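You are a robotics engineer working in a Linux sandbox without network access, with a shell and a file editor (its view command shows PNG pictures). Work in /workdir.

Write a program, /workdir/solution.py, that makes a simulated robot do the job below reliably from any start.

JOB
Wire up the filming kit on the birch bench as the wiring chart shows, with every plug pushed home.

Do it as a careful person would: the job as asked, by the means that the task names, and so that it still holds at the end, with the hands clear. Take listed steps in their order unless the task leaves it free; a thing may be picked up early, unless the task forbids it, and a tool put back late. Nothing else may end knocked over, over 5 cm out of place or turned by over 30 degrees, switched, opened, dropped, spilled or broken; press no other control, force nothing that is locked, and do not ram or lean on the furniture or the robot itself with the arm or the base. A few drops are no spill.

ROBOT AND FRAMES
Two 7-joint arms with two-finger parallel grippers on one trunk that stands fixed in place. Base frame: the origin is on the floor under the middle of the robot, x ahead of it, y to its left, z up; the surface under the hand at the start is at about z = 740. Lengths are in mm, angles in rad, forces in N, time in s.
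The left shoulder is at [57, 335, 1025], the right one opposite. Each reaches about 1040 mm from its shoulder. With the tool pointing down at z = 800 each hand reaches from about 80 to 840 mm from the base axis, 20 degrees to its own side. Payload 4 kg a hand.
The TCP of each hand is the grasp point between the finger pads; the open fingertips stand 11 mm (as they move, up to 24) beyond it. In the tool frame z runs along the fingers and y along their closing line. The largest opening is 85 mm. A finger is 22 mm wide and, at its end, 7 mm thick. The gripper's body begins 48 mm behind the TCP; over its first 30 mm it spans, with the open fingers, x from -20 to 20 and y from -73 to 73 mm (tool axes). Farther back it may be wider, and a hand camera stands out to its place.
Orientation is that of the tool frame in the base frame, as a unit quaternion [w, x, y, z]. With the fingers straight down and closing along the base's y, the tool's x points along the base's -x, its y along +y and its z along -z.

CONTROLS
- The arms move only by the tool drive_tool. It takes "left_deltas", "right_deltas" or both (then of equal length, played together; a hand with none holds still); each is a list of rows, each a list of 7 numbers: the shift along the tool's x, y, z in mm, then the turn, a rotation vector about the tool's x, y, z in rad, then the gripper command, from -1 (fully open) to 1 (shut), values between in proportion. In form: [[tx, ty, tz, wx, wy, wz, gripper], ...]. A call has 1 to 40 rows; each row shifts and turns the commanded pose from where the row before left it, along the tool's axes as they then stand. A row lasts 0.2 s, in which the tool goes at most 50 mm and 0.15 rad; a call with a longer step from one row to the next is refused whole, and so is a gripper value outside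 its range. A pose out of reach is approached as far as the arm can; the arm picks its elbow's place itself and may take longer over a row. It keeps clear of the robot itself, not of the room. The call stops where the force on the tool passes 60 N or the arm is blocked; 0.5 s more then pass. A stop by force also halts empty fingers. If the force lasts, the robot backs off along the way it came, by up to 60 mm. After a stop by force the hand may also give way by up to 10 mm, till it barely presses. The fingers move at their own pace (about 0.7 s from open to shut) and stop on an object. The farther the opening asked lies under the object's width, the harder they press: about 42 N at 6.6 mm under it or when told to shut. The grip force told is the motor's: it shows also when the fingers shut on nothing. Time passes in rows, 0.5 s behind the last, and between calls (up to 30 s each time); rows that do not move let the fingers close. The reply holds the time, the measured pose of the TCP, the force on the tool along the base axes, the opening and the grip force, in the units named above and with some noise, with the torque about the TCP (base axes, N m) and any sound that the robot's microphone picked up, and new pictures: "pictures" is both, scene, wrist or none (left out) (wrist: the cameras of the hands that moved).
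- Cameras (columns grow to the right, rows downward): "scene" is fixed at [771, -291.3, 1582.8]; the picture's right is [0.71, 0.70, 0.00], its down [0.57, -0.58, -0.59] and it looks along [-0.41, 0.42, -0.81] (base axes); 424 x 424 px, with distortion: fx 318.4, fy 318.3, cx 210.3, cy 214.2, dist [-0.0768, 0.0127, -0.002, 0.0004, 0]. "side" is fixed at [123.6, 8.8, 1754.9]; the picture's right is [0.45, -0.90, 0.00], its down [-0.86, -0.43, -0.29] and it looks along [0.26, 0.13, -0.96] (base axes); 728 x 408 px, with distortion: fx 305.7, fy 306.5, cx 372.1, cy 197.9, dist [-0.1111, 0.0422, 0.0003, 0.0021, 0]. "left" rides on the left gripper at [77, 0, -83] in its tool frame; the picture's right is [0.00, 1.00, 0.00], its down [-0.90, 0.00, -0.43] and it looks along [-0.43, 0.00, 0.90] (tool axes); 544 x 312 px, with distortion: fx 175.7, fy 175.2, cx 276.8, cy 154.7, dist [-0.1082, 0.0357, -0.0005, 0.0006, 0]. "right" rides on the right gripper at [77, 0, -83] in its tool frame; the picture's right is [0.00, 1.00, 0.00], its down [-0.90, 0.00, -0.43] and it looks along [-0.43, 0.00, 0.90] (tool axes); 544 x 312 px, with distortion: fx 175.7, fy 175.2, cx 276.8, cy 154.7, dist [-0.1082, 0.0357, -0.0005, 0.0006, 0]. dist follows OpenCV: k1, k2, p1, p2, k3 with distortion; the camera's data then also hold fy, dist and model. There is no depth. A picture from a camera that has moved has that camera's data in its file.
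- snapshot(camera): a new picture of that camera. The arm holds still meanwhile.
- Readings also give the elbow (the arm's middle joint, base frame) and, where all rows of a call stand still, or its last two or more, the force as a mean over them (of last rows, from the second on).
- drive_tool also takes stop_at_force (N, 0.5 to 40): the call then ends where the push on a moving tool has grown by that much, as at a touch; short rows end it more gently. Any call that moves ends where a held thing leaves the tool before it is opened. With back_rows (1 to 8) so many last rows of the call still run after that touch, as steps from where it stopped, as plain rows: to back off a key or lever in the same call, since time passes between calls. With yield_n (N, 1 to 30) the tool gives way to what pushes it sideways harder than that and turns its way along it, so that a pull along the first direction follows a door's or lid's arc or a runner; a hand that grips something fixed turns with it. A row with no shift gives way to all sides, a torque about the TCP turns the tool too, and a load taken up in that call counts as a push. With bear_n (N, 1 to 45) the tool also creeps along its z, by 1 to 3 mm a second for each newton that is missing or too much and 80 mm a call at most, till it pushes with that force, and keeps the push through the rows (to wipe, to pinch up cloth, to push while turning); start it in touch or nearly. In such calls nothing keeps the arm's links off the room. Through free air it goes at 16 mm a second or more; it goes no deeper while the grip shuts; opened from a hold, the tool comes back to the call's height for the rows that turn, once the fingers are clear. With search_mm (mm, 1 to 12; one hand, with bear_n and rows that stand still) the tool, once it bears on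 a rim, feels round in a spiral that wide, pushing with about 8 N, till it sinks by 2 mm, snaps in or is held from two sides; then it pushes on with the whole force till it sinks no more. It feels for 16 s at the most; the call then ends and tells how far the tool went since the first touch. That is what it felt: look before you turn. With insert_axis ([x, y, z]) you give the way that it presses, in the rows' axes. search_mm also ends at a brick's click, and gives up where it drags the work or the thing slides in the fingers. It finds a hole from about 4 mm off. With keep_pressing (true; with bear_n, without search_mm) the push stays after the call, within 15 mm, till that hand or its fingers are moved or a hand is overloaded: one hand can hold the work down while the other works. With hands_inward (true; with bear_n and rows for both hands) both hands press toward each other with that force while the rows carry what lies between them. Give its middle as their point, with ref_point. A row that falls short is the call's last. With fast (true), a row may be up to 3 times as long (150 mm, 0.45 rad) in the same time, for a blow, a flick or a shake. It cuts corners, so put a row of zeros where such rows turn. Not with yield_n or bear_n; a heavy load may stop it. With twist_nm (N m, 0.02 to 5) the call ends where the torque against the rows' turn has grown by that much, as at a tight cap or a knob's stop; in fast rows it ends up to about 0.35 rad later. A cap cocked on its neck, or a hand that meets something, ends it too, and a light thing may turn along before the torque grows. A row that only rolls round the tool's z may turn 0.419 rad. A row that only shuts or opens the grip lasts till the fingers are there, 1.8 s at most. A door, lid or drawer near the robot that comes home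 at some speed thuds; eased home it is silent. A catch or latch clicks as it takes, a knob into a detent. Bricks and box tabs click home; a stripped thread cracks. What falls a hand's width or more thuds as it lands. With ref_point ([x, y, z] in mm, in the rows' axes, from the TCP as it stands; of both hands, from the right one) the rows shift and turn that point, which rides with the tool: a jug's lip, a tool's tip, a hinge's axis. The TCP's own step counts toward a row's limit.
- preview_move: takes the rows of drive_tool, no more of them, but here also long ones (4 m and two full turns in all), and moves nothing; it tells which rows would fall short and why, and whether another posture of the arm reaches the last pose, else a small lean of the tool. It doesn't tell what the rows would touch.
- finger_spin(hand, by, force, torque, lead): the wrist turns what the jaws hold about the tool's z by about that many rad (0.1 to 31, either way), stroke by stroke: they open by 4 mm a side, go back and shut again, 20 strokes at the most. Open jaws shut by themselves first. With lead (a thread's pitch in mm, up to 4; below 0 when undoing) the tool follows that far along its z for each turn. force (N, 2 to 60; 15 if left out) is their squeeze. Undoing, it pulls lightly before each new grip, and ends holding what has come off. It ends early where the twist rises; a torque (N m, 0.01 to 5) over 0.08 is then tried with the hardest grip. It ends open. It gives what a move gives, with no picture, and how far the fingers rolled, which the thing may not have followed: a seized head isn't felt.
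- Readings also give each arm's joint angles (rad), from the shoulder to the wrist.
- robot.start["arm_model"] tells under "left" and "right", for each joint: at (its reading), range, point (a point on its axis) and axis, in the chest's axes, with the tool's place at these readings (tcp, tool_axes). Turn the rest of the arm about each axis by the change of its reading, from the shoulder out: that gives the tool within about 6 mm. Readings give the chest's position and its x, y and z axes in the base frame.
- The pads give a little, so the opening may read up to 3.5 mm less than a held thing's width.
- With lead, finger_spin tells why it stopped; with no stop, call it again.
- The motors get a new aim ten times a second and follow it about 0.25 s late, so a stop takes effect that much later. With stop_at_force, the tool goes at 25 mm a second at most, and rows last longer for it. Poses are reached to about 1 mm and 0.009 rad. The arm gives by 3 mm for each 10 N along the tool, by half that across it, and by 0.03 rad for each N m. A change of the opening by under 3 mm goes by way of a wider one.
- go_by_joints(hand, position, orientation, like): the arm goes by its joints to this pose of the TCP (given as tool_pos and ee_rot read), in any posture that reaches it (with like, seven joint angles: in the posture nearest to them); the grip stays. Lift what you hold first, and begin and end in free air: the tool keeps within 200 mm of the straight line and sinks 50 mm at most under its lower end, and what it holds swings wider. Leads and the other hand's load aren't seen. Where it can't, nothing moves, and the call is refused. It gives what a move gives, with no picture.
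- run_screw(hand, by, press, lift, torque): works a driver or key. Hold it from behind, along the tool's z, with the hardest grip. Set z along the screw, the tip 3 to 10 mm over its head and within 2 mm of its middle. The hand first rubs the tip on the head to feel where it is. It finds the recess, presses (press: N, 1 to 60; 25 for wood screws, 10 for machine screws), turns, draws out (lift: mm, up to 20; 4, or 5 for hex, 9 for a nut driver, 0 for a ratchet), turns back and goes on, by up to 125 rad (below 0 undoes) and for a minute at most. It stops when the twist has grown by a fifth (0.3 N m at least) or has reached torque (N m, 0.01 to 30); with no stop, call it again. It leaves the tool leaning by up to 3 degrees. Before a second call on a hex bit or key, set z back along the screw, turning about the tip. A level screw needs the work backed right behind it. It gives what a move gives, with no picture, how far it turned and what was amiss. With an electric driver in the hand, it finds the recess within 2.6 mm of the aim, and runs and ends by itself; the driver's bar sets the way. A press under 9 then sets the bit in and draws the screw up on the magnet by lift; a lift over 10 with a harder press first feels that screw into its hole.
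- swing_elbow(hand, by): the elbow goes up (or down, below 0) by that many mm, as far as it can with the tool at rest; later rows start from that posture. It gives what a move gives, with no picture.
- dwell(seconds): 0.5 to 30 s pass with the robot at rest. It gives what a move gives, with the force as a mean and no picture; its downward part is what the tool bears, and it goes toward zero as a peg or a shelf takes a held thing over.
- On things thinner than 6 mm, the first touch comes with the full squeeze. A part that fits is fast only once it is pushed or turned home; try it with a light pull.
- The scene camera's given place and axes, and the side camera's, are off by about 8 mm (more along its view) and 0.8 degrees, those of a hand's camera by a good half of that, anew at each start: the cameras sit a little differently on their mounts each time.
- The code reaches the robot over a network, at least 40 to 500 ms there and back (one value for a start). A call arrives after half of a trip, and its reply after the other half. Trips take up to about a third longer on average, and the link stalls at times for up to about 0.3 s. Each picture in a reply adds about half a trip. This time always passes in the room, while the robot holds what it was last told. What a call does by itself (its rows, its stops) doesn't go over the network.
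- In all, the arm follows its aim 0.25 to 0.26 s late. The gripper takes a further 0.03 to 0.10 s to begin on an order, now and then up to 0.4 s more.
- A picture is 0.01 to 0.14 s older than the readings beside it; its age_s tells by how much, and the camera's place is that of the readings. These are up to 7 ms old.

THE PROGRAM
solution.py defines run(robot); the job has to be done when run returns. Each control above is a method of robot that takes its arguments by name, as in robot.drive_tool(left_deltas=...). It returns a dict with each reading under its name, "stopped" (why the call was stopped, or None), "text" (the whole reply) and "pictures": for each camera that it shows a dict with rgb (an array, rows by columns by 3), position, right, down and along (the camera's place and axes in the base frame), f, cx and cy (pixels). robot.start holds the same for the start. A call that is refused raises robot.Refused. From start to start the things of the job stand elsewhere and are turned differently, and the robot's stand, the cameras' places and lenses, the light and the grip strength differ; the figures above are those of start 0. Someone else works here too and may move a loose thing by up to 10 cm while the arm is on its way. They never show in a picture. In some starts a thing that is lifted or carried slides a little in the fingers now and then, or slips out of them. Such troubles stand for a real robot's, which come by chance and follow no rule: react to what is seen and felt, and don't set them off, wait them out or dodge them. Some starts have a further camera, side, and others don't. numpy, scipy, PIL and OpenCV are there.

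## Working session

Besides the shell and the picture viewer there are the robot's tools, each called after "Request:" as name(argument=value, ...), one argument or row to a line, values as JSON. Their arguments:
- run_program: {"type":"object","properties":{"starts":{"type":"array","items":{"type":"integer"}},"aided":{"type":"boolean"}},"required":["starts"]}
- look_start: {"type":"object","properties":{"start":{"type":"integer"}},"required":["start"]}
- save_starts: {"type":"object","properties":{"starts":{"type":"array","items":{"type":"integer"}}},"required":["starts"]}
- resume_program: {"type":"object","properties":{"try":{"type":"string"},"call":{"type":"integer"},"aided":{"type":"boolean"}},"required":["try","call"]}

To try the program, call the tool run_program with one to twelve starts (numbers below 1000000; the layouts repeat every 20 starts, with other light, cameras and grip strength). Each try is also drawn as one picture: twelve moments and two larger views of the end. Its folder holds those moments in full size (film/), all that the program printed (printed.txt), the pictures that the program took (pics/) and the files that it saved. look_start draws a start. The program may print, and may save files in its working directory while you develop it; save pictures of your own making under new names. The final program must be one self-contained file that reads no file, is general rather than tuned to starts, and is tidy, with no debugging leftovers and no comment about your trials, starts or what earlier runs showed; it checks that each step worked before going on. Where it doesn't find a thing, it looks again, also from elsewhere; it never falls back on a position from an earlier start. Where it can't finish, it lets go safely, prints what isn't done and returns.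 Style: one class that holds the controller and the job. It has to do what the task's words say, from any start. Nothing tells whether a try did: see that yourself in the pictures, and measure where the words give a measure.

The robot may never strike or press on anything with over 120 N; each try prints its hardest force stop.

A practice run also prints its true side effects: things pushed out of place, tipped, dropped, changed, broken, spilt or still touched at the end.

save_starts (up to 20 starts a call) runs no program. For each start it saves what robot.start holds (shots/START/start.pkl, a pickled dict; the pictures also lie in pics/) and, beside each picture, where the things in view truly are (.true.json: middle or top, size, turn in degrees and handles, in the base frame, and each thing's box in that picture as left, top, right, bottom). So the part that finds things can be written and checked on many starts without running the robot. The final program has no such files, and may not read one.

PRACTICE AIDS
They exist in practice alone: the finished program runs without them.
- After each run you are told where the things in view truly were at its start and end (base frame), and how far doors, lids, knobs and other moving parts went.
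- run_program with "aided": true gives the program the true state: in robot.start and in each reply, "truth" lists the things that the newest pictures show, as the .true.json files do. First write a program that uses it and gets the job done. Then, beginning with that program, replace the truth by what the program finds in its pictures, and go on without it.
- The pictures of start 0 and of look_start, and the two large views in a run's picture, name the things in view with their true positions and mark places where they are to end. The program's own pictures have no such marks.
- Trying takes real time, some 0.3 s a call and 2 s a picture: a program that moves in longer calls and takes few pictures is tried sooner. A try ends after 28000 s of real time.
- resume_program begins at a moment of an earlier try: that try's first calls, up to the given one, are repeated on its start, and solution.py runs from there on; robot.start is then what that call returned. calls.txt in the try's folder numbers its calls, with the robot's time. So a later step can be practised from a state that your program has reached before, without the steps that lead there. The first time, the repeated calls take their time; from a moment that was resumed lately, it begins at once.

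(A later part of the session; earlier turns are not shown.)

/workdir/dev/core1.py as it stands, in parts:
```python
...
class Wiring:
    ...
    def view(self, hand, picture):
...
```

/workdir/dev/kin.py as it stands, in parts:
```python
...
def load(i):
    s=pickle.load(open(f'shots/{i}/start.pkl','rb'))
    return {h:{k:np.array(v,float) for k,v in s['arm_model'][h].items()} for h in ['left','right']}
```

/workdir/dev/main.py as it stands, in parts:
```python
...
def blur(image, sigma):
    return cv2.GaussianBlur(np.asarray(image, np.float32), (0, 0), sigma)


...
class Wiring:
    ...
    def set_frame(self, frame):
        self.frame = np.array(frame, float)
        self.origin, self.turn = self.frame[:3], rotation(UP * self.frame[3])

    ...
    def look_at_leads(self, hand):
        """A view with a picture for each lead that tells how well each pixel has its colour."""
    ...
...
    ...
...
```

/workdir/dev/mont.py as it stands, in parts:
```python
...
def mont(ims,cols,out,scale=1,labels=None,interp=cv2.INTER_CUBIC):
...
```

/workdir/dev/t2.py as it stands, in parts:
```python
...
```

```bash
        bright = (rgb[..., 2] - bench[..., 2]) / np.minimum(0.4 * bench[..., 2], 250 - bench[..., 2]).clip(20)
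        near_blue = cv2.dilate(ramp(b - r, 0.5, 0.65) * ramp(level, 0.1, 0.2), np.ones((5, 5)))
        lit = np.minimum(ramp(bright, 0.1, 0.6), ramp(cool, 0.06, 0.2)) * ramp(b - r, 0.8, 0.6)
        shaded = ramp(cool, 0.2, 0.32) * ramp(level, 0.4, 0.55) * (1 - near_blue)
        colours = {"red": ramp(r - np.maximum(g, b) - 0.5 * np.maximum(g - b, 0), 0.12, 0.7),
                   "white": np.maximum(lit, shaded),
                   "blue": ramp(b - r, 0.25, 0.85) * ramp(level, 0.1, 0.2) * ramp(tint[..., 0], 0.95, 0.75) * near_blue,
                   "yellow": ramp(np.minimum(r, g) - b, 0.15, 0.6)}
        view.colours = {lead: image.astype(np.float32) for lead, image in colours.items()}
        return view

    @staticmethod
    def map_leads(views, x, y, height):
        """The leads' colours on a level grid, each place taken mostly from the nearest view."""
        sums, total = np.zeros((len(CHART),) + x.shape, np.float32), 1e-9
        on_bench = (x < -2) | (y < ROW_ENDS[0]) | (y > ROW_ENDS[1])
        for view in views:
            pixels = project(view, points(x, y, height))
            clear = np.zeros_like(view.grey)
            clear[1:CLEAR_ROWS, 1:-1] = 1
            offset = np.hypot(x - view.place[0], y - view.place[1])
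            weight = sample(clear, pixels) * (300 / np.hypot(offset, view.place[2] / 2)) ** 10
            sums += [weight * sample(view.colours[lead], pixels) for lead in CHART]
            total = total + weight
        return dict(zip(CHART, (sums / total * on_bench).astype(np.float32)))

    @staticmethod
    def find_loose(lead, image, x, y, most):
        """The clearest plugs of a lead in a map of its colour."""
        yaws = np.radians(np.arange(-180, 180, 10))
        rows, columns = np.nonzero(cv2.blur(image, (7, 7)) > 0.45)
        if not len(rows):
            return []
        part = np.s_[max(rows.min() - 25, 0):rows.max() + 26, max(columns.min() - 25, 0):columns.max() + 26]
        x, y = x[part], y[part]
        scores = np.array([cv2.filter2D(image[part], -1, plug_pattern(lead, yaw), borderType=cv2.BORDER_CONSTANT) for yaw in yaws])
        found = []
        while len(found) < most and scores.max() > 0.55:
            k, i, j = np.unravel_index(np.argmax(scores), scores.shape)
            found.append(plug_at(lead, x[i, j], y[i, j], yaws[k]))
            found[-1].score = scores.max()
            scores[:, np.hypot(x - x[i, j], y - y[i, j]) < 18] = 0
        return found

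    @staticmethod
    def shows_plugged(view, lead, socket):
        top = plug_in(lead, socket).centre + points(*np.mgrid[-13:-1:2.0, -3:3.1:2.0], PLUGS[lead].high / 2)
        return sample(view.colours[lead], project(view, top)).mean() > 0.5

    def survey(self):
        """Maps the leads and finds their plugs, looking from elsewhere while one is missing."""
        views = []
        for x, left, right, z in ((-225, 540, 60, 340), (-170, 420, -40, 260), (-300, 640, 180, 300)):
            self.travel({"left": eye_pose(x, left, z), "right": eye_pose(x, right, z)})
            views += [self.look_at_leads(hand) for hand in HANDS]
            self.maps = self.map_leads(views, MAP_X, MAP_Y, 5.0)
            for lead, sockets in CHART.items():
                plugged = [plug_in(lead, socket) for socket in sockets if self.shows_plugged(
                    min(views, key=lambda view: abs(view.place[1] - SOCKETS[socket][0])), lead, socket)]
                self.home -= set(sockets) - {plug.socket for plug in plugged}
                image = self.maps[lead].copy()
                for plug in plugged:
                    image[(MAP_X > -45) & (abs(MAP_Y - plug.centre[1]) < 35)] = 0
                self.plugs[lead] = plugged + self.find_loose(lead, image, MAP_X, MAP_Y, 2 - len(plugged))
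            if all(len(plugs) == 2 for plugs in self.plugs.values()):
                return

    @staticmethod
    def fit_outline(view, plug, shifts, turn):
        """Shifts a plug along the given directions and turns it about an axis till its outline fits.

        Gives the amounts, the turn last, and the misfit that is left.
        """
        size = PLUGS[plug.lead]
        half = np.array([HALF_BODY, size.wide / 2, size.high / 2])
        rows, columns = np.indices(view.grey.shape)
        pixels, colour = np.c_[columns.ravel(), rows.ravel()].astype(float), view.colours[plug.lead].ravel()
        near = np.linalg.norm(pixels - project(view, plug.centre), axis=1) < 60
        pixels, colour = pixels[near], colour[near]

        def posed(amounts):
            return plug.centre + amounts[:-1] @ shifts, rotation(UP * plug.yaw) @ rotation(turn * amounts[-1] / 30)

        amounts = np.zeros(len(shifts) + 1)
        for soft in (3.0, 1.5):
            pose = posed(amounts)
            body = box_distance(view, pixels, *pose, -half, half)
            ends = np.minimum(box_distance(view, pixels, *pose, [-45, -4.5, -4], [-HALF_BODY, 4.5, 4]),
                              box_distance(view, pixels, *pose, [HALF_BODY, -3, -3], [HALF_BODY + size.nose, 3, 3]))
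            used = (abs(body) < soft + 2.5) & (ends > 0)
            if used.sum() < 20:
                return amounts, 1.0
            fit = least_squares(lambda values: np.r_[
                ramp(box_distance(view, pixels[used], *posed(values), -half, half), soft, -soft) - colour[used], values / 20],
                amounts, loss="soft_l1", f_scale=0.3, diff_step=1e-3, x_scale=1.0)
            amounts = fit.x
        return np.r_[amounts[:-1], amounts[-1] / 30], abs(fit.fun).mean()

    def find_close(self, view, plug):
        """The plug as a close view shows it."""
        if plug.socket:
            found = plug_in(plug.lead, plug.socket)
        else:
            x, y = np.mgrid[-55:55:MAP_STEP, -55:55:MAP_STEP] + plug.centre[:2, None, None]
            image = sample(view.colours[plug.lead], project(view, points(x, y, 6.0)))
            near = [other for other in self.find_loose(plug.lead, image, x, y, 2) if np.linalg.norm(other.centre - plug.centre) < 15]
            if not near:
                raise RuntimeError(f"the {plug.lead} plug is no longer where it was")
            found = near[0]
        (forward, left, turned), misfit = self.fit_outline(view, found, np.eye(3)[:2], UP)
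        found.centre, found.yaw, found.misfit = found.centre + [forward, left, 0.0], found.yaw + turned, misfit
        if misfit > 0.3:
            raise RuntimeError(f"the {plug.lead} plug is not clearly seen")
        return found

    @staticmethod
    def bridging(upper, lower):
        """How strongly one cable fills gaps in another, in maps of 1 mm."""
        best = np.zeros_like(lower)
        for angle, gap in product(np.radians(np.arange(0, 180, 10)), (6, 11, 18)):
            beside = [np.roll(lower, np.rint(reach * np.array([np.cos(angle), np.sin(angle)])).astype(int), (0, 1))
                      for reach in (-gap - 5, -gap, gap, gap + 5)]
            best = np.maximum(best, np.min(beside, 0))
        return float((ramp(best - lower, 0.2, 0.8) * ramp(upper, 0.5, 0.9)).sum())

    def find_layers(self, loose):
        """The pairs (upper, lower) of leads that cross, each judged from close by."""
        layers = set()
        cables = {lead: cv2.dilate((image > 0.35).astype(np.uint8), np.ones((5, 5))) > 0 for lead, image in self.maps.items()}
        for one, other in combinations(loose, 2):
            touch = cables[one] & cables[other]
            if touch.sum() < 8:
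                continue
            k = np.argmax(MAP_X[touch])
            x, y = MAP_X[touch][k] - 20, MAP_Y[touch][k]
            pose = eye_pose(min(x - 10, -125), y, 190)
            hand = min(HANDS, key=lambda side: np.linalg.norm(self.shoulder(side) - pose[0]))
            self.make_room_for(hand)
            self.travel({hand: pose})
            maps = self.map_leads([self.look_at_leads(hand)], *np.mgrid[x - 70:x + 70, y - 70:y + 70], 5.0)
            over, under = self.bridging(maps[one], maps[other]), self.bridging(maps[other], maps[one])
            if max(over, under) > 3:
                layers.add((one, other) if over > under else (other, one))
        return layers

    # ---- Planning

    def choose_task(self):
        """The next lead to move, and the stretch where it is to wait or None for its sockets.

        A lead is not pulled out from under another, nor plugged in over one that is still loose.
        """
        loose = [lead for lead, plugs in self.plugs.items() if plugs and not all(plug.socket for plug in plugs)]
        for lead in loose:
            if any(plug.socket for plug in self.plugs[lead]):
                return lead, None
        layers = self.find_layers(loose)
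        ends = {lead: [plug.centre[1] for plug in self.plugs[lead]] for lead in loose}
        cable = {lead: np.r_[MAP_Y[(cv2.blur(self.maps[lead], (3, 3)) > 0.4) & (MAP_X > -230)], ends[lead]] for lead in loose}

        def burden(lead, where, low, high):
            if where != "as found":
                return 10.0 * (where[0] < high and where[1] > low)
            return 10.0 * any(low < y < high for y in ends[lead]) + min(((cable[lead] > low) & (cable[lead] < high)).sum() / 200, 1.5)

        def choices(state):
            for lead, where in state:
                others = tuple(entry for entry in state if entry[0] != lead)
                now = ends[lead] if where == "as found" else where
                for stretch in (None,) + WAITING:
                    low, high = stretch or sorted(SOCKETS[socket][0] for socket in CHART[lead])
                    outside = [y for y in now if not (stretch and low <= y <= high)]
                    if not outside:
                        continue
                    way = np.sign(low + high - 2 * np.mean(now))
                    cost = len(outside) + abs((low + high) / 2 - np.mean(now)) / 200
                    for other, there in others:
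                        cost += burden(other, there, low - 45, high + 45) * (0.5 if stretch else 1.0)
                        if where == there == "as found" and (other, lead) in layers:
                            cost += 12.0 if (cable[other] * way).max() > min(y * way for y in now) else 0.5
                    yield cost, (lead, stretch), tuple(sorted(others + ((lead, stretch),))) if stretch else others

        return cheapest_start(tuple((lead, "as found") for lead in sorted(loose)), choices, lambda state: not state)

    def free_spots(self, lead):
        """Places along the bench where a plug of this lead can lie flat, with room for the fingers."""
        taken = cv2.blur(np.maximum.reduce(list(self.maps.values())), (3, 3)) > 0.3
        spots = []
        for y in np.arange(WAITING[0][0] + 10, WAITING[-1][1], 25.0):
            for x in (-85.0, -60.0, -120.0, -160.0):
                if not taken[(abs(MAP_X[:, 0] - x + 5) < 40)][:, abs(MAP_Y[0] - y) < 27].any():
                    spots.append(plug_at(lead, x, y))
                    break
        return spots

    def in_reach(self, hand, plug, lean):
        place, axes = hand_pose(plug, hold_for(plug.lead, lean), 25.0)
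        return np.linalg.norm(place - WRIST * axes[:, 2] - self.shoulder(hand)) < ARM

    def choose_move(self, lead, stretch, barred):
        """The next (plug, goal) that walks a lead to its stretch or sockets without dragging or twisting it."""
        plugs = self.plugs[lead]
        places = plugs + self.free_spots(lead) + [plug_in(lead, socket) for socket in CHART[lead]
                                                  if not stretch and socket not in [plug.socket for plug in plugs]]
        tails = np.array([place.centre - 25 * rotation(UP * place.yaw)[:, 0] for place in places])
        grips = [{(hand, lean) for hand in HANDS for lean in LEANS if self.in_reach(hand, place, lean)} for place in places]

        def choices(state):
            at, twists = state
            for end, start in enumerate(at):
                for goal in range(len(plugs), len(places)):
                    common = grips[start] & grips[goal]
                    if places[start].socket or goal in at or not common or (start, goal) in barred:
                        continue
                    cost = 1 + min(lean for _, lean in common) + np.linalg.norm(tails[goal] - tails[start]) / 2000
                    cost += 0.7 * self.misses[self.name_of(places[start])] * (at[0] + at[-1] < len(plugs))
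                    crossed = False
                    for other in at[:end] + at[end + 1:]:
                        apart = tails[goal] - tails[other]
                        crossed = apart[1] * (tails[start] - tails[other])[1] < 0
                        cost += max(np.linalg.norm(apart) - SLACK_SPAN, 0) / 20 + max(65 - abs(apart[1]), 0) / 15
                        cost += crossed * (3.0 if twists or not places[goal].socket else 0.8)
                    yield cost, (start, goal), (at[:end] + (goal,) + at[end + 1:], twists or crossed)

        def reached(state):
            return all(stretch[0] <= places[k].centre[1] <= stretch[1] if stretch else places[k].socket for k in state[0])

        move = cheapest_start((tuple(range(len(plugs))), self.twists[lead] > 0), choices, reached)
        return move and (move, places[move[0]], places[move[1]])

    @staticmethod
    def name_of(plug):
        return plug.lead, round(plug.centre[1] / 40)

    def choose_arm(self, plug, goal):
        """The hand, its hold and the posture to change to (or None) that suit a move best; None if none can."""
        options = []
        for hand, lean in product(HANDS, LEANS):
            if not (self.in_reach(hand, plug, lean) and self.in_reach(hand, goal, lean)):
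                continue
            hold = hold_for(plug.lead, lean)
            path = [hover_pose(plug, hold), hand_pose(plug, hold)] + ([] if plug.socket else carry_path(plug, goal, hold))
            path += [hand_pose(goal, hold), hover_pose(goal, hold)]
            station = self.station(hand, path[0])
            starts = [(None, self.angles(hand), self.pose(hand))]
            for posture, angles, pose in starts:
                end = self.rehearse(hand, angles, pose, path)
                if end:
                    change = 0.0 if posture is None else 0.15 + 0.03 * abs(posture - self.angles(hand)).max()
                    options.append((end[1] + 0.5 * lean + change, hand, hold, posture))
                elif posture is None:
                    starts += [(each, each, station) for each in self.postures(hand, station, (1.5, 1.1, 0.6, 0.0, -0.6, -1.1))]
        return min(options, key=lambda option: option[0])[1:] if options else None

    # ---- Handling plugs

    def fit_fingers(self, view, plug, lean):
        """The hold and the opening that keep the fingertips off the row and off cables beside the plug."""
        size, axes = PLUGS[plug.lead], rotation(UP * plug.yaw)
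        colours = np.maximum.reduce(list(view.colours.values()))
        options = []
        for back, room in product((3.0, 0.0, 6.0, 9.0), (7.0, 4.0)):
            along, out = np.mgrid[-FINGER_HALF - 2:FINGER_HALF + 2.1, 2.5:room + 9.1]
            tips = np.concatenate([points(along + 8 * lean - back, side * (out + size.wide / 2), 3.0 - size.high / 2)
                                   for side in (1, -1)]) @ axes.T + plug.centre
            covered = 0.0 if plug.socket else sample(colours, project(view, tips)).clip(0.3).mean() - 0.3
            into_row = max(tips[..., 0].max() + 1, 0) * (ROW_ENDS[0] - 25 < plug.centre[1] < ROW_ENDS[1] + 25)
            cost = into_row + 20 * covered + abs(back - 3) / 20 + (7 - room) / 10
            options.append((cost, hold_for(plug.lead, lean, 5.0 if covered > 0.006 else 1.2, back), size.wide + 2 * room))
        return min(options, key=lambda option: option[0])[1:]

    def grasp(self, hand, plug, hold):
        """Looks at the plug from close by and takes hold of its body; gives the plug as it was found."""
        self.set_opening(hand, 60, wait=False)
        self.go(hand, [hover_pose(plug, hold)])
        view = self.look_at_leads(hand)
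        found = self.find_close(view, plug)
        found.yaw = 0.0 if plug.socket else found.yaw
        if abs(np.sin((found.yaw - plug.yaw) / 2)) > 0.25:
            raise RuntimeError(f"the {plug.lead} plug has turned")
        hold, opening = self.fit_fingers(view, found, hold.lean)
        self.set_opening(hand, opening, wait=False)
        self.go(hand, [hand_pose(found, hold, 35), hand_pose(found, hold, 15)], step=12.0, within=0.7)
        self.drive({hand: [hand_pose(found, hold)]}, step=4.0, stop_at_force=7.0)
        if self.pose(hand)[0][2] > hand_pose(found, hold, 4.0)[0][2]:
            raise RuntimeError(f"something is in the way beside the {plug.lead} plug")
        self.set_opening(hand, 0)
        if abs(self.state[hand + "_opening"] - PLUGS[plug.lead].wide) > 2.0:
            self.set_opening(hand, opening)
            raise RuntimeError(f"the fingers missed the {plug.lead} plug")
        hold.offset = (self.pose(hand)[0] - found.centre) @ rotation(UP * found.yaw) * [1, 0, 1]
        self.held = Record(hand=hand, lead=plug.lead, hold=hold)
        self.held.seat = self.seat_in_hand()
        return found

    def held_plug(self):
        """Where the held plug is, by the hand's pose."""
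        place, axes = self.pose(self.held.hand)
        yaw = np.arctan2(-axes[0, 1], axes[1, 1])
        return Record(lead=self.held.lead, centre=place - rotation(UP * yaw) @ self.held.hold.offset, yaw=yaw, socket=None)

    def seat_in_hand(self):
        """How the held plug is seen to sit between the fingers: its shift forward and its tilt."""
        plug = self.held_plug()
        return self.fit_outline(self.look_at_leads(self.held.hand), plug, rotation(UP * plug.yaw).T[:1], np.eye(3)[1])[0]

    def release(self):
        hand, lead, lean = self.held.hand, self.held.lead, self.held.hold.lean
        self.set_opening(hand, PLUGS[lead].wide + 11)
        self.held = None
        place, axes = self.pose(hand)
        self.go(hand, [(place + UP * 30, axes), (place + UP * 70 - AHEAD * (15 + 40 * lean), axes)], step=15.0)

    def lay_down(self, spot):
        self.drive({self.held.hand: [hand_pose(spot, self.held.hold, 0.3)]}, step=4.0, stop_at_force=5.0)
        self.release()

    def push(self, force, rows, **options):
        """Presses the held plug toward the row; tells whether it snapped and how far it is from home."""
        hand = self.held.hand
        self.command("drive_tool", **{hand + "_deltas": self.still(hand, rows)}, bear_n=force,
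                     insert_axis=(AHEAD @ self.pose(hand)[1]).tolist(), **options)
        return self.heard("snap"), -HALF_BODY - self.held_plug().centre[0]

    def insert(self, goal):
        hand, hold = self.held.hand, self.held.hold
        shift, tilt = self.seat_in_hand() - self.held.seat
        if abs(shift) > 1.5 or abs(tilt) > 0.07:
            raise RuntimeError(f"the {goal.lead} plug has slid in the fingers")
        self.go(hand, [hand_pose(goal, hold, 0, PLUGS[goal.lead].nose + 4)], step=5.0, within=0.6)
        snapped, gap = self.push(18.0, 3, search_mm=4.0)
        if gap < PLUGS[goal.lead].nose - 2:
            again, gap = self.push(24.0, 8)
            snapped |= again
        if gap > 2.5:
            raise RuntimeError(f"the {goal.lead} plug did not go into {goal.socket}")
        self.release()
        if snapped:
            self.home.add(goal.socket)

    def approach(self, hand, plug, hold, posture):
        self.make_room_for(hand)
        if posture is not None and not self.go_by_joints(hand, self.station(hand, hover_pose(plug, hold)), posture):
            raise RuntimeError(f"the {hand} arm could not change its posture")
        return self.grasp(hand, plug, hold)

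    def move_plug(self):
        """Makes the next move of the task at hand, or of a new task."""
        barred = set()
        while True:
            self.task = self.task or self.choose_task()
            if not self.task:
                raise RuntimeError("a plug is not to be seen")
            choice = self.choose_move(*self.task, barred)
            if not choice:
                self.task = None
                if barred:
                    raise RuntimeError("no hand can make the next move")
                continue
            move, plug, goal = choice
            arm = self.choose_arm(plug, goal)
            if arm:
                break
            barred.add(move)
        hand, hold, posture = arm
        self.misses[self.name_of(plug)] += 1
        found = self.approach(hand, plug, hold, posture)
        path = carry_path(found, goal, self.held.hold)
        self.go(hand, path, step=25.0)
        self.misses[self.name_of(plug)] -= 1
        for other in self.plugs[plug.lead]:
            self.twists[plug.lead] += (goal.centre[1] - other.centre[1]) * (plug.centre[1] - other.centre[1]) < 0
        if goal.socket:
            self.insert(goal)
        else:
            self.lay_down(goal)

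    def press_home(self, plug):
        """Takes hold of a plug that sits in its socket and pushes it home."""
        arm = self.choose_arm(plug, plug)
        if not arm:
            raise RuntimeError(f"no hand reaches {plug.socket}")
        self.approach(arm[0], plug, *arm[1:])
        snapped, gap = self.push(24.0, 8)
        if gap > 2.0 and not snapped:
            raise RuntimeError(f"the {plug.lead} plug is stuck in {plug.socket}")
        self.release()
        self.home.add(plug.socket)

    def recover(self):
        """Lays down what is still held, on the nearest free spot, and lifts low hands clear."""
        if self.held and self.state[self.held.hand + "_opening"] > 5:
            hand, hold, plug = self.held.hand, self.held.hold, self.held_plug()
            if plug.centre[0] > -45 and plug.centre[2] > 20:
                self.drive({hand: [hand_pose(plug, hold, 0, 25)]}, step=6.0)
                plug = self.held_plug()
            spots = [spot for spot in self.free_spots(plug.lead) if self.in_reach(hand, spot, hold.lean)]
            spot = min(spots or [plug_at(plug.lead, -85.0, plug.centre[1])], key=lambda spot: np.linalg.norm(spot.centre - plug.centre))
            self.drive({hand: [hand_pose(plug, hold, max(55 - plug.centre[2], 0)), hand_pose(spot, hold, 50), hand_pose(spot, hold, 25)]}, step=20.0)
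            self.lay_down(spot)
        self.held = None
        for hand in HANDS:
            place, axes = self.pose(hand)
            if self.grip[hand] > 0.9:
                self.set_opening(hand, 30)
            if place[2] < 90:
                self.drive({hand: [(place + UP * (95 - place[2]), axes)]}, step=15.0)

    # ---- The job

    def work(self):
        """Does one step of the job and tells whether it is done."""
        self.survey()
        plugs = [plug for lead in CHART for plug in self.plugs[lead]]
        if sum(bool(plug.socket) for plug in plugs) < 2 * len(CHART):
            self.move_plug()
            return False
        for plug in plugs:
            if plug.socket not in self.home:
                self.press_home(plug)
                return False
        return True

    def run(self):
        self.measure_row()
        for _ in range(MOST_MOVES):
            try:
                if self.work():
                    print("All four leads are plugged in as the chart shows.")
                    return
            except RuntimeError as setback:
                print(f"Setback: {setback}.")
                self.recover()


def run(robot):
    Wiring(robot).run()
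EOF
cat > dev/tail.py <<'EOF'


# ---------------- dev recording
import pickle, time, traceback
class Recorder:
    def __init__(s, robot):
        s.r = robot; s.start = robot.start; s.Refused = robot.Refused; s.log = [('start', {}, dict(robot.start))]; s.f = open('log.txt', 'w'); s.clock = 0
    def note(s, *a):
        print(f'[{len(s.log)-1} {s.clock:.0f}s]', *a, file=s.f, flush=True)
    def __getattr__(s, name):
        def call(**kw):
            try: rep = getattr(s.r, name)(**kw)
            except s.Refused as e:
                s.log.append((name, kw, str(e))); s.note('REFUSED', name, e); raise
            s.log.append((name, kw, dict(rep))); s.clock = rep.get('clock', s.clock)
            ex = [l for l in rep['text'].split('\n') if not l.startswith(('left_', 'right_', 'chest', 'left j', 'right j', 'clock'))]
            if name == 'go_by_joints' or (ex and name != 'snapshot'): s.note('   ', name, {k: v for k, v in kw.items() if k in ('hand', 'bear_n', 'stop_at_force')}, ex)
            return rep
        return call
def brief(v):
    if isinstance(v, Record):
        if hasattr(v, 'rgb'): return 'view'
        if hasattr(v, 'centre'): return f"<{v.lead} {v.centre[0]:.1f},{v.centre[1]:.1f} {np.degrees(v.yaw):.0f}d{' ' + v.socket if v.socket else ''}" + ''.join(f' {k}={getattr(v, k):.2f}' for k in ('score', 'misfit') if hasattr(v, k)) + '>'
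        return '{' + ' '.join(f'{k}={brief(x)}' for k, x in vars(v).items()) + '}'
    if isinstance(v, np.ndarray): return str(np.round(v, 2).tolist()) if v.size < 10 else 'arr'
    if isinstance(v, (list, tuple)): return '(' + ' '.join(map(brief, v)) + ')'
    if isinstance(v, float): return f'{v:.2f}'
    return str(v)
def traced(w, rec):
    def wrap(name, after=None):
        f = getattr(w, name)
        def g(*a, **k):
            try: out = f(*a, **k)
            except RuntimeError as e:
                if name == 'work': rec.note('SETBACK', e)
                raise
            if name != 'work': rec.note(name, brief(out), after(*a) if after else '')
            return out
        setattr(w, name, g)
    for n in 'work choose_task choose_move choose_arm find_close fit_fingers seat_in_hand push find_layers bridging'.split(): wrap(n)
    wrap('calibrate', lambda v: brief(w.frame) + brief(w.mounts['left']) + brief(w.mounts['right']))
    wrap('survey', lambda: ' '.join(brief(p) for ps in w.plugs.values() for p in ps if not p.socket))
    wrap('grasp', lambda h, *a: f"open {w.state[h + '_opening']} F {w.state[h + '_ft_force']} " + brief(w.held.hold))
    return w
def run(robot):
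    rec = Recorder(robot)
    try: traced(Wiring(rec), rec).run()
    except Exception:
        rec.note(traceback.format_exc()); print(traceback.format_exc()[-600:])
    finally: pickle.dump(rec.log, open('log.pkl', 'wb'))
EOF
cat > dev/t2.py <<'EOF'
import sys,pickle,time; sys.path.insert(0,'dev')
from main import *; from mont import mont
import glob
RAIL={1:(565,-325),2:(665,-325),3:(715,-225),4:(515,-325),5:(515,-375),6:(715,-325),7:(565,-225),8:(665,-325),9:(615,-325),10:(615,-375),11:(715,-325),12:(665,-225),13:(665,-175),14:(615,-325),15:(565,-225),16:(615,-375),17:(615,-375),18:(565,-375),19:(515,-275),20:(515,-175)}
exec(open('dev/tail.py').read())
class Fake:
    def __init__(s,i):
        s.start=pickle.load(open(f'shots/{i%20}/start.pkl','rb')); s.log=pickle.load(open(glob.glob(f'runs/00[789]_start{i}/log.pkl')[0],'rb')); s.k=0
    def snapshot(s,camera): return {'pictures':{camera:s.log[s.k]['picture']}}
def setup(i):
    f=Fake(i); w=Wiring(f); views=[]
    for f.k in range(10): views.append(w.look(f.log[f.k]['hand']))
    return f,w,views
if __name__=='__main__':
  for i in map(int,sys.argv[1:]):
    f,w,views=setup(i)
    t=time.time(); ms=[w.match_row(v) for v in views[:2]]; t=time.time()-t
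    w.set_frame(max(ms,key=lambda m:m[0])[1]); n=w.calibrate(views[:2]); n2=w.calibrate(views[:6]+views[8:]); w.wall=WALL
    print(i,np.round([m[0] for m in ms],2),round(t,1),n,n2,np.round(w.frame-[*RAIL[i],740,0],3))
    vs=[]
    for f.k in (6,7): vs.append(w.look_at_leads(f.log[f.k]['hand']))
    w.maps=w.map_leads(vs,MAP_X,MAP_Y,5.)
    truth=[t for e in f.log for t in e['truth']] if f.log[0]['truth'] else []
    for l in CHART: w.plugs[l]=w.find_loose(l,w.maps[l],MAP_X,MAP_Y,3)
    print('  ',[[round(float(p.score),2) for p in ps] for ps in w.plugs.values()],{a+'>'+b:(round(w.bridging(*[cv2.resize(w.maps[c],None,fx=1.5,fy=1.5) for c in (a,b)]),1)) for a in CHART for b in CHART if a!=b and ((cv2.dilate(w.maps[a],np.ones((7,7)))>.4)&(w.maps[b]>.4)).any()})
EOF
python dev/t2.py $(seq 1 10) > /tmp/o1 & python dev/t2.py $(seq 11 20) > /tmp/o2; wait; cat /tmp/o1 /tmp/o2
```

```text
1 [0.63 0.71] 4.6 [9, 9] [27, 25] [-0.418 -0.417  0.269 -0.001]
   [[0.94, 0.83, 0.69], [0.92, 0.67, 0.6], [0.97, 0.93, 0.63], [0.91, 0.88, 0.65]] {'red>white': 0.0, 'white>red': 0.0, 'white>blue': 0.0, 'blue>white': 0.0}
2 [0.69 0.7 ] 5.8 [10, 10] [27, 27] [ 0.025 -0.591  0.135  0.   ]
   [[0.95, 0.92, 0.74], [0.94, 0.86, 0.68], [0.96, 0.95, 0.62], [0.93, 0.91, 0.67]] {'white>blue': 0.0, 'blue>white': 0.0}
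3 [0.7  0.74] 4.4 [10, 10] [28, 26] [ 0.943  0.127 -0.783  0.002]
   [[0.94, 0.77, 0.72], [0.93, 0.86, 0.85], [0.93, 0.92, 0.67], [0.9, 0.89, 0.65]] {'red>white': 0.0, 'white>red': 0.0, 'white>blue': 0.2, 'blue>white': 16.6}
4 [0.6  0.69] 4.9 [8, 8] [25, 27] [ 0.629  0.197 -0.233  0.001]
   [[0.93, 0.89, 0.75], [0.85, 0.77, 0.57], [0.94, 0.87, 0.61], [0.93, 0.88, 0.66]] {'red>white': 0.0, 'white>red': 0.0, 'white>blue': 6.5, 'blue>white': 3.3}
5 [0.59 0.56] 4.3 [8, 10] [25, 27] [-0.292 -0.172  0.082  0.001]
   [[0.93, 0.9, 0.73], [0.95, 0.71, 0.62], [0.95, 0.94, 0.59], [0.9, 0.88, 0.65]] {'white>blue': 0.0, 'blue>white': 2.4}
6 [0.74 0.74] 4.3 [10, 10] [27, 28] [ 0.757  0.356 -1.333  0.002]
   [[0.9, 0.9, 0.72], [0.9, 0.64, 0.63], [0.95, 0.92, 0.64], [0.95, 0.9, 0.67]] {'white>blue': 0.0, 'blue>white': 0.0}
7 [0.66 0.59] 4.7 [9, 0] [25, 22] [-1.242e+00 -8.710e-01  2.370e-01 -1.000e-03]
   [[0.94, 0.83, 0.71], [0.97, 0.95, 0.72], [0.98, 0.94, 0.63], [0.95, 0.92, 0.69]] {'white>blue': 1.2, 'blue>white': 2.6}
8 [0.73 0.67] 4.9 [10, 10] [27, 28] [ 0.788  0.063 -0.71   0.002]
   [[0.92, 0.88, 0.7], [0.89, 0.7, 0.63], [0.96, 0.93, 0.62], [0.94, 0.92, 0.65]] {'white>blue': 1.2, 'white>yellow': 0.0, 'blue>white': 1.2, 'yellow>white': 0.0}
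9 [0.67 0.51] 3.8 [10, 10] [28, 26] [ 1.316e+00  8.070e-01 -3.040e-01  1.000e-03]
   [[0.94, 0.85, 0.71], [0.91, 0.7, 0.67], [0.94, 0.93, 0.64], [0.94, 0.92, 0.67]] {'white>blue': 0.0, 'white>yellow': 0.0, 'blue>white': 0.4, 'blue>yellow': 3.5, 'yellow>white': 0.0, 'yellow>blue': 0.0}
10 [0.62 0.73] 4.0 [9, 10] [26, 27] [ 0.414 -0.366  0.471  0.002]
   [[0.96, 0.95, 0.75], [0.95, 0.76, 0.7], [0.96, 0.96, 0.62], [0.95, 0.94, 0.69]] {'white>blue': 0.0, 'blue>white': 0.0}
11 [0.69 0.69] 4.3 [10, 10] [30, 25] [ 0.136 -0.616  0.36   0.002]
   [[0.95, 0.93, 0.71], [0.96, 0.69, 0.64], [0.98, 0.97, 0.66], [0.95, 0.93, 0.67]] {'white>blue': 10.0, 'white>yellow': 0.0, 'blue>white': 0.4, 'yellow>white': 0.0}
12 [0.69 0.63] 7.2 [10, 10] [27, 28] [-0.075 -0.882 -0.081 -0.002]
   [[0.97, 0.96, 0.71], [0.96, 0.75, 0.64], [0.98, 0.97, 0.65], [0.94, 0.93, 0.69]] {'red>white': 0.0, 'white>red': 0.0, 'white>blue': 6.0, 'blue>white': 1.4}
13 [0.76 0.72] 4.3 [10, 9] [29, 25] [0.676 0.614 0.028 0.002]
   [[0.93, 0.81, 0.71], [0.93, 0.75, 0.67], [0.96, 0.94, 0.63], [0.91, 0.89, 0.65]] {'red>white': 0.0, 'white>red': 0.0}
14 [0.6  0.72] 4.1 [10, 10] [27, 27] [ 0.578  0.074 -0.245  0.002]
   [[0.95, 0.94, 0.75], [0.89, 0.81, 0.66], [0.96, 0.96, 0.63], [0.92, 0.91, 0.67]] {'white>blue': 0.0, 'blue>white': 0.0, 'blue>yellow': 4.2, 'yellow>blue': 0.0}
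15 [0.69 0.61] 4.8 [10, 8] [29, 25] [ 0.512  0.323 -0.407  0.001]
   [[0.93, 0.92, 0.68], [0.8, 0.77, 0.59], [0.97, 0.96, 0.65], [0.93, 0.92, 0.68]] {'white>blue': 0.0, 'blue>white': 8.7}
16 [0.61 0.71] 4.2 [9, 10] [26, 26] [ 1.019  0.682 -0.043  0.004]
   [[0.96, 0.96, 0.74], [0.97, 0.76, 0.73], [0.97, 0.96, 0.64], [0.94, 0.93, 0.68]] {'white>blue': 0.7, 'blue>white': 0.6}
17 [0.64 0.63] 4.0 [9, 10] [27, 26] [-0.295  0.238  0.19   0.003]
   [[0.96, 0.91, 0.77], [0.96, 0.91, 0.74], [0.96, 0.94, 0.63], [0.93, 0.91, 0.69]] {'red>white': 0.0, 'white>red': 0.0, 'white>blue': 0.4, 'blue>white': 5.5}
18 [0.59 0.66] 4.3 [0, 10] [27, 28] [-0.725 -0.605 -0.064 -0.001]
   [[0.92, 0.91, 0.7], [0.95, 0.73, 0.7], [0.94, 0.93, 0.69], [0.92, 0.69]] {'white>blue': 9.7, 'blue>white': 0.0}
19 [0.59 0.65] 3.9 [9, 7] [26, 24] [ 0.792 -0.258  0.187  0.002]
   [[0.91, 0.87, 0.77], [0.94, 0.88, 0.66], [0.95, 0.94, 0.63], [0.89, 0.89, 0.65]] {'white>blue': 0.0, 'blue>white': 0.0}
20 [0.67 0.52] 4.2 [10, 6] [28, 24] [ 0.404 -0.06  -0.283  0.   ]
   [[0.92, 0.72, 0.61], [0.92, 0.75, 0.72], [0.96, 0.94, 0.62], [0.93, 0.92, 0.67]] {'white>blue': 22.9, 'blue>white': 4.1}
```

```bash
cd /workdir; cat > dev/t3.py <<'EOF'
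import sys; sys.path.insert(0,'dev')
from t2 import *
def show(maps): return (np.dstack(list(maps.values()))@np.array([[0,0,255],[255,255,255],[255,80,0],[0,255,255]])+20).clip(0,255).astype(np.uint8)
if __name__=='__main__':
  D=pickle.load(open('dev/ds.pkl','rb'))
  ims=[];L=list(map(int,sys.argv[1:]))
  for i in L:
    f,w,views=setup(i); w.set_frame(D[i]['rail']); w.mounts=D[i]['mount']
    vs=[]
    for f.k in (6,7): vs.append(w.look_at_leads(f.log[f.k]['hand']))
    x,y=np.mgrid[10:-300:-1.,580:0:-1.]
    ims.append(show(w.map_leads(vs,x,y,5.)))
  mont(ims,3,'v/a.png',1,L)
EOF
python dev/t3.py 20 7 12 17 5 6 8 4 13
```

```text
(no output)
```

View /workdir/v/a.png

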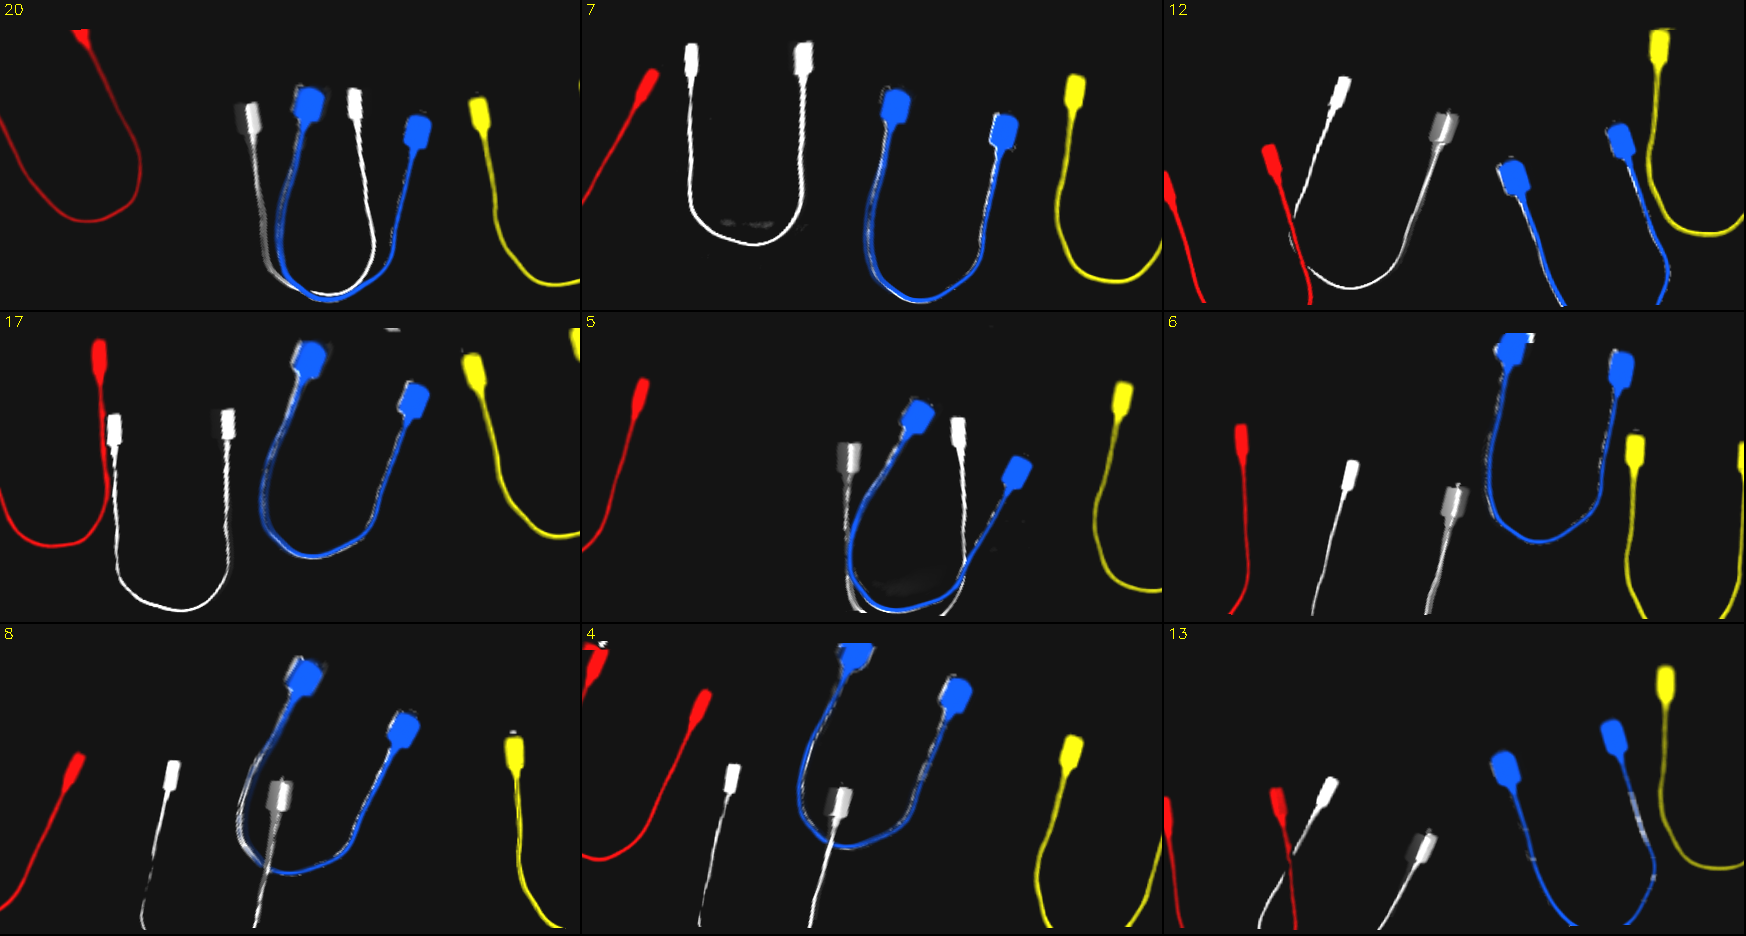

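```bash
cd /workdir; cat > /tmp/a.py <<'EOF'
import sys; sys.path.insert(0,'dev')
from t2 import *
def est(view,c):
    g=view.rgb[...,1]; gy,gx=np.gradient(blur(g,0.8)); o=blur(view.rgb[...,c],0.8); g=blur(g,0.8)
    v,u=np.indices(g.shape); rad=gx*(u-272)+gy*(v-156)
    hp=lambda a:a-blur(a,3)
    A=np.c_[hp(g).ravel(),hp(rad).ravel(),hp(gx).ravel(),hp(gy).ravel()]; b=hp(o).ravel()
    wt=np.ones(len(b))
    for _ in range(5):
        k=np.linalg.lstsq(A*wt[:,None],b*wt,rcond=None)[0]; wt=1/(1+((A@k-b)/1.5)**2)
    return k[1:]/k[0]*[250,1,1]
for i in [4,7,8,12,13,17,20]:
    f,w,views=setup(i)
    for h in (0,1):
        print(i,h,[np.round(est(views[k+h],c),2).tolist() for c in (0,2) for k in (0,6)])
f,w,views=setup(8)
mont([v.rgb[40:130,a:a+130,::-1].astype(np.uint8) for v,a in [(views[6],20),(views[7],370)]],2,'v/a.png',6,interp=cv2.INTER_NEAREST)
EOF
python /tmp/a.py
```

```text
4 0 [[-0.0, 0.0, -0.01], [-0.02, 0.0, -0.01], [0.0, -0.01, 0.01], [0.09, -0.03, -0.01]]
4 1 [[0.0, -0.0, -0.0], [-0.02, -0.01, -0.01], [-0.02, 0.01, 0.01], [0.06, 0.03, 0.02]]
7 0 [[0.0, -0.0, -0.0], [-0.01, -0.0, -0.01], [-0.0, 0.0, 0.01], [0.1, -0.01, 0.01]]
7 1 [[0.01, -0.01, -0.01], [-0.04, -0.01, -0.01], [-0.01, 0.01, 0.01], [0.08, 0.04, 0.01]]
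8 0 [[-0.0, 0.0, -0.0], [-0.03, 0.0, -0.01], [0.02, -0.01, 0.0], [0.11, -0.03, -0.0]]
8 1 [[0.0, -0.01, -0.0], [-0.02, -0.01, -0.01], [-0.01, 0.02, 0.01], [0.04, 0.03, 0.01]]
12 0 [[0.01, 0.0, -0.0], [-0.02, 0.0, -0.01], [-0.0, -0.0, 0.0], [0.06, -0.01, 0.01]]
12 1 [[0.01, -0.01, -0.01], [-0.03, -0.01, -0.01], [-0.0, 0.01, 0.01], [0.08, 0.04, 0.01]]
13 0 [[-0.0, 0.0, -0.0], [-0.03, 0.0, -0.01], [0.0, -0.0, 0.01], [0.05, -0.02, 0.02]]
13 1 [[-0.0, -0.0, -0.0], [-0.02, -0.01, -0.02], [-0.0, 0.0, 0.01], [0.04, 0.02, 0.03]]
17 0 [[-0.01, 0.0, -0.01], [-0.02, 0.01, -0.0], [0.03, -0.01, 0.01], [0.08, -0.01, -0.02]]
17 1 [[-0.0, -0.0, -0.0], [-0.03, -0.0, -0.01], [0.01, 0.02, 0.01], [0.04, 0.02, 0.02]]
20 0 [[-0.0, 0.0, -0.0], [-0.05, 0.02, -0.01], [-0.0, -0.0, 0.01], [0.14, -0.05, 0.02]]
20 1 [[0.0, -0.0, -0.0], [-0.01, -0.01, -0.01], [-0.01, 0.0, 0.0], [0.05, 0.03, 0.02]]
```

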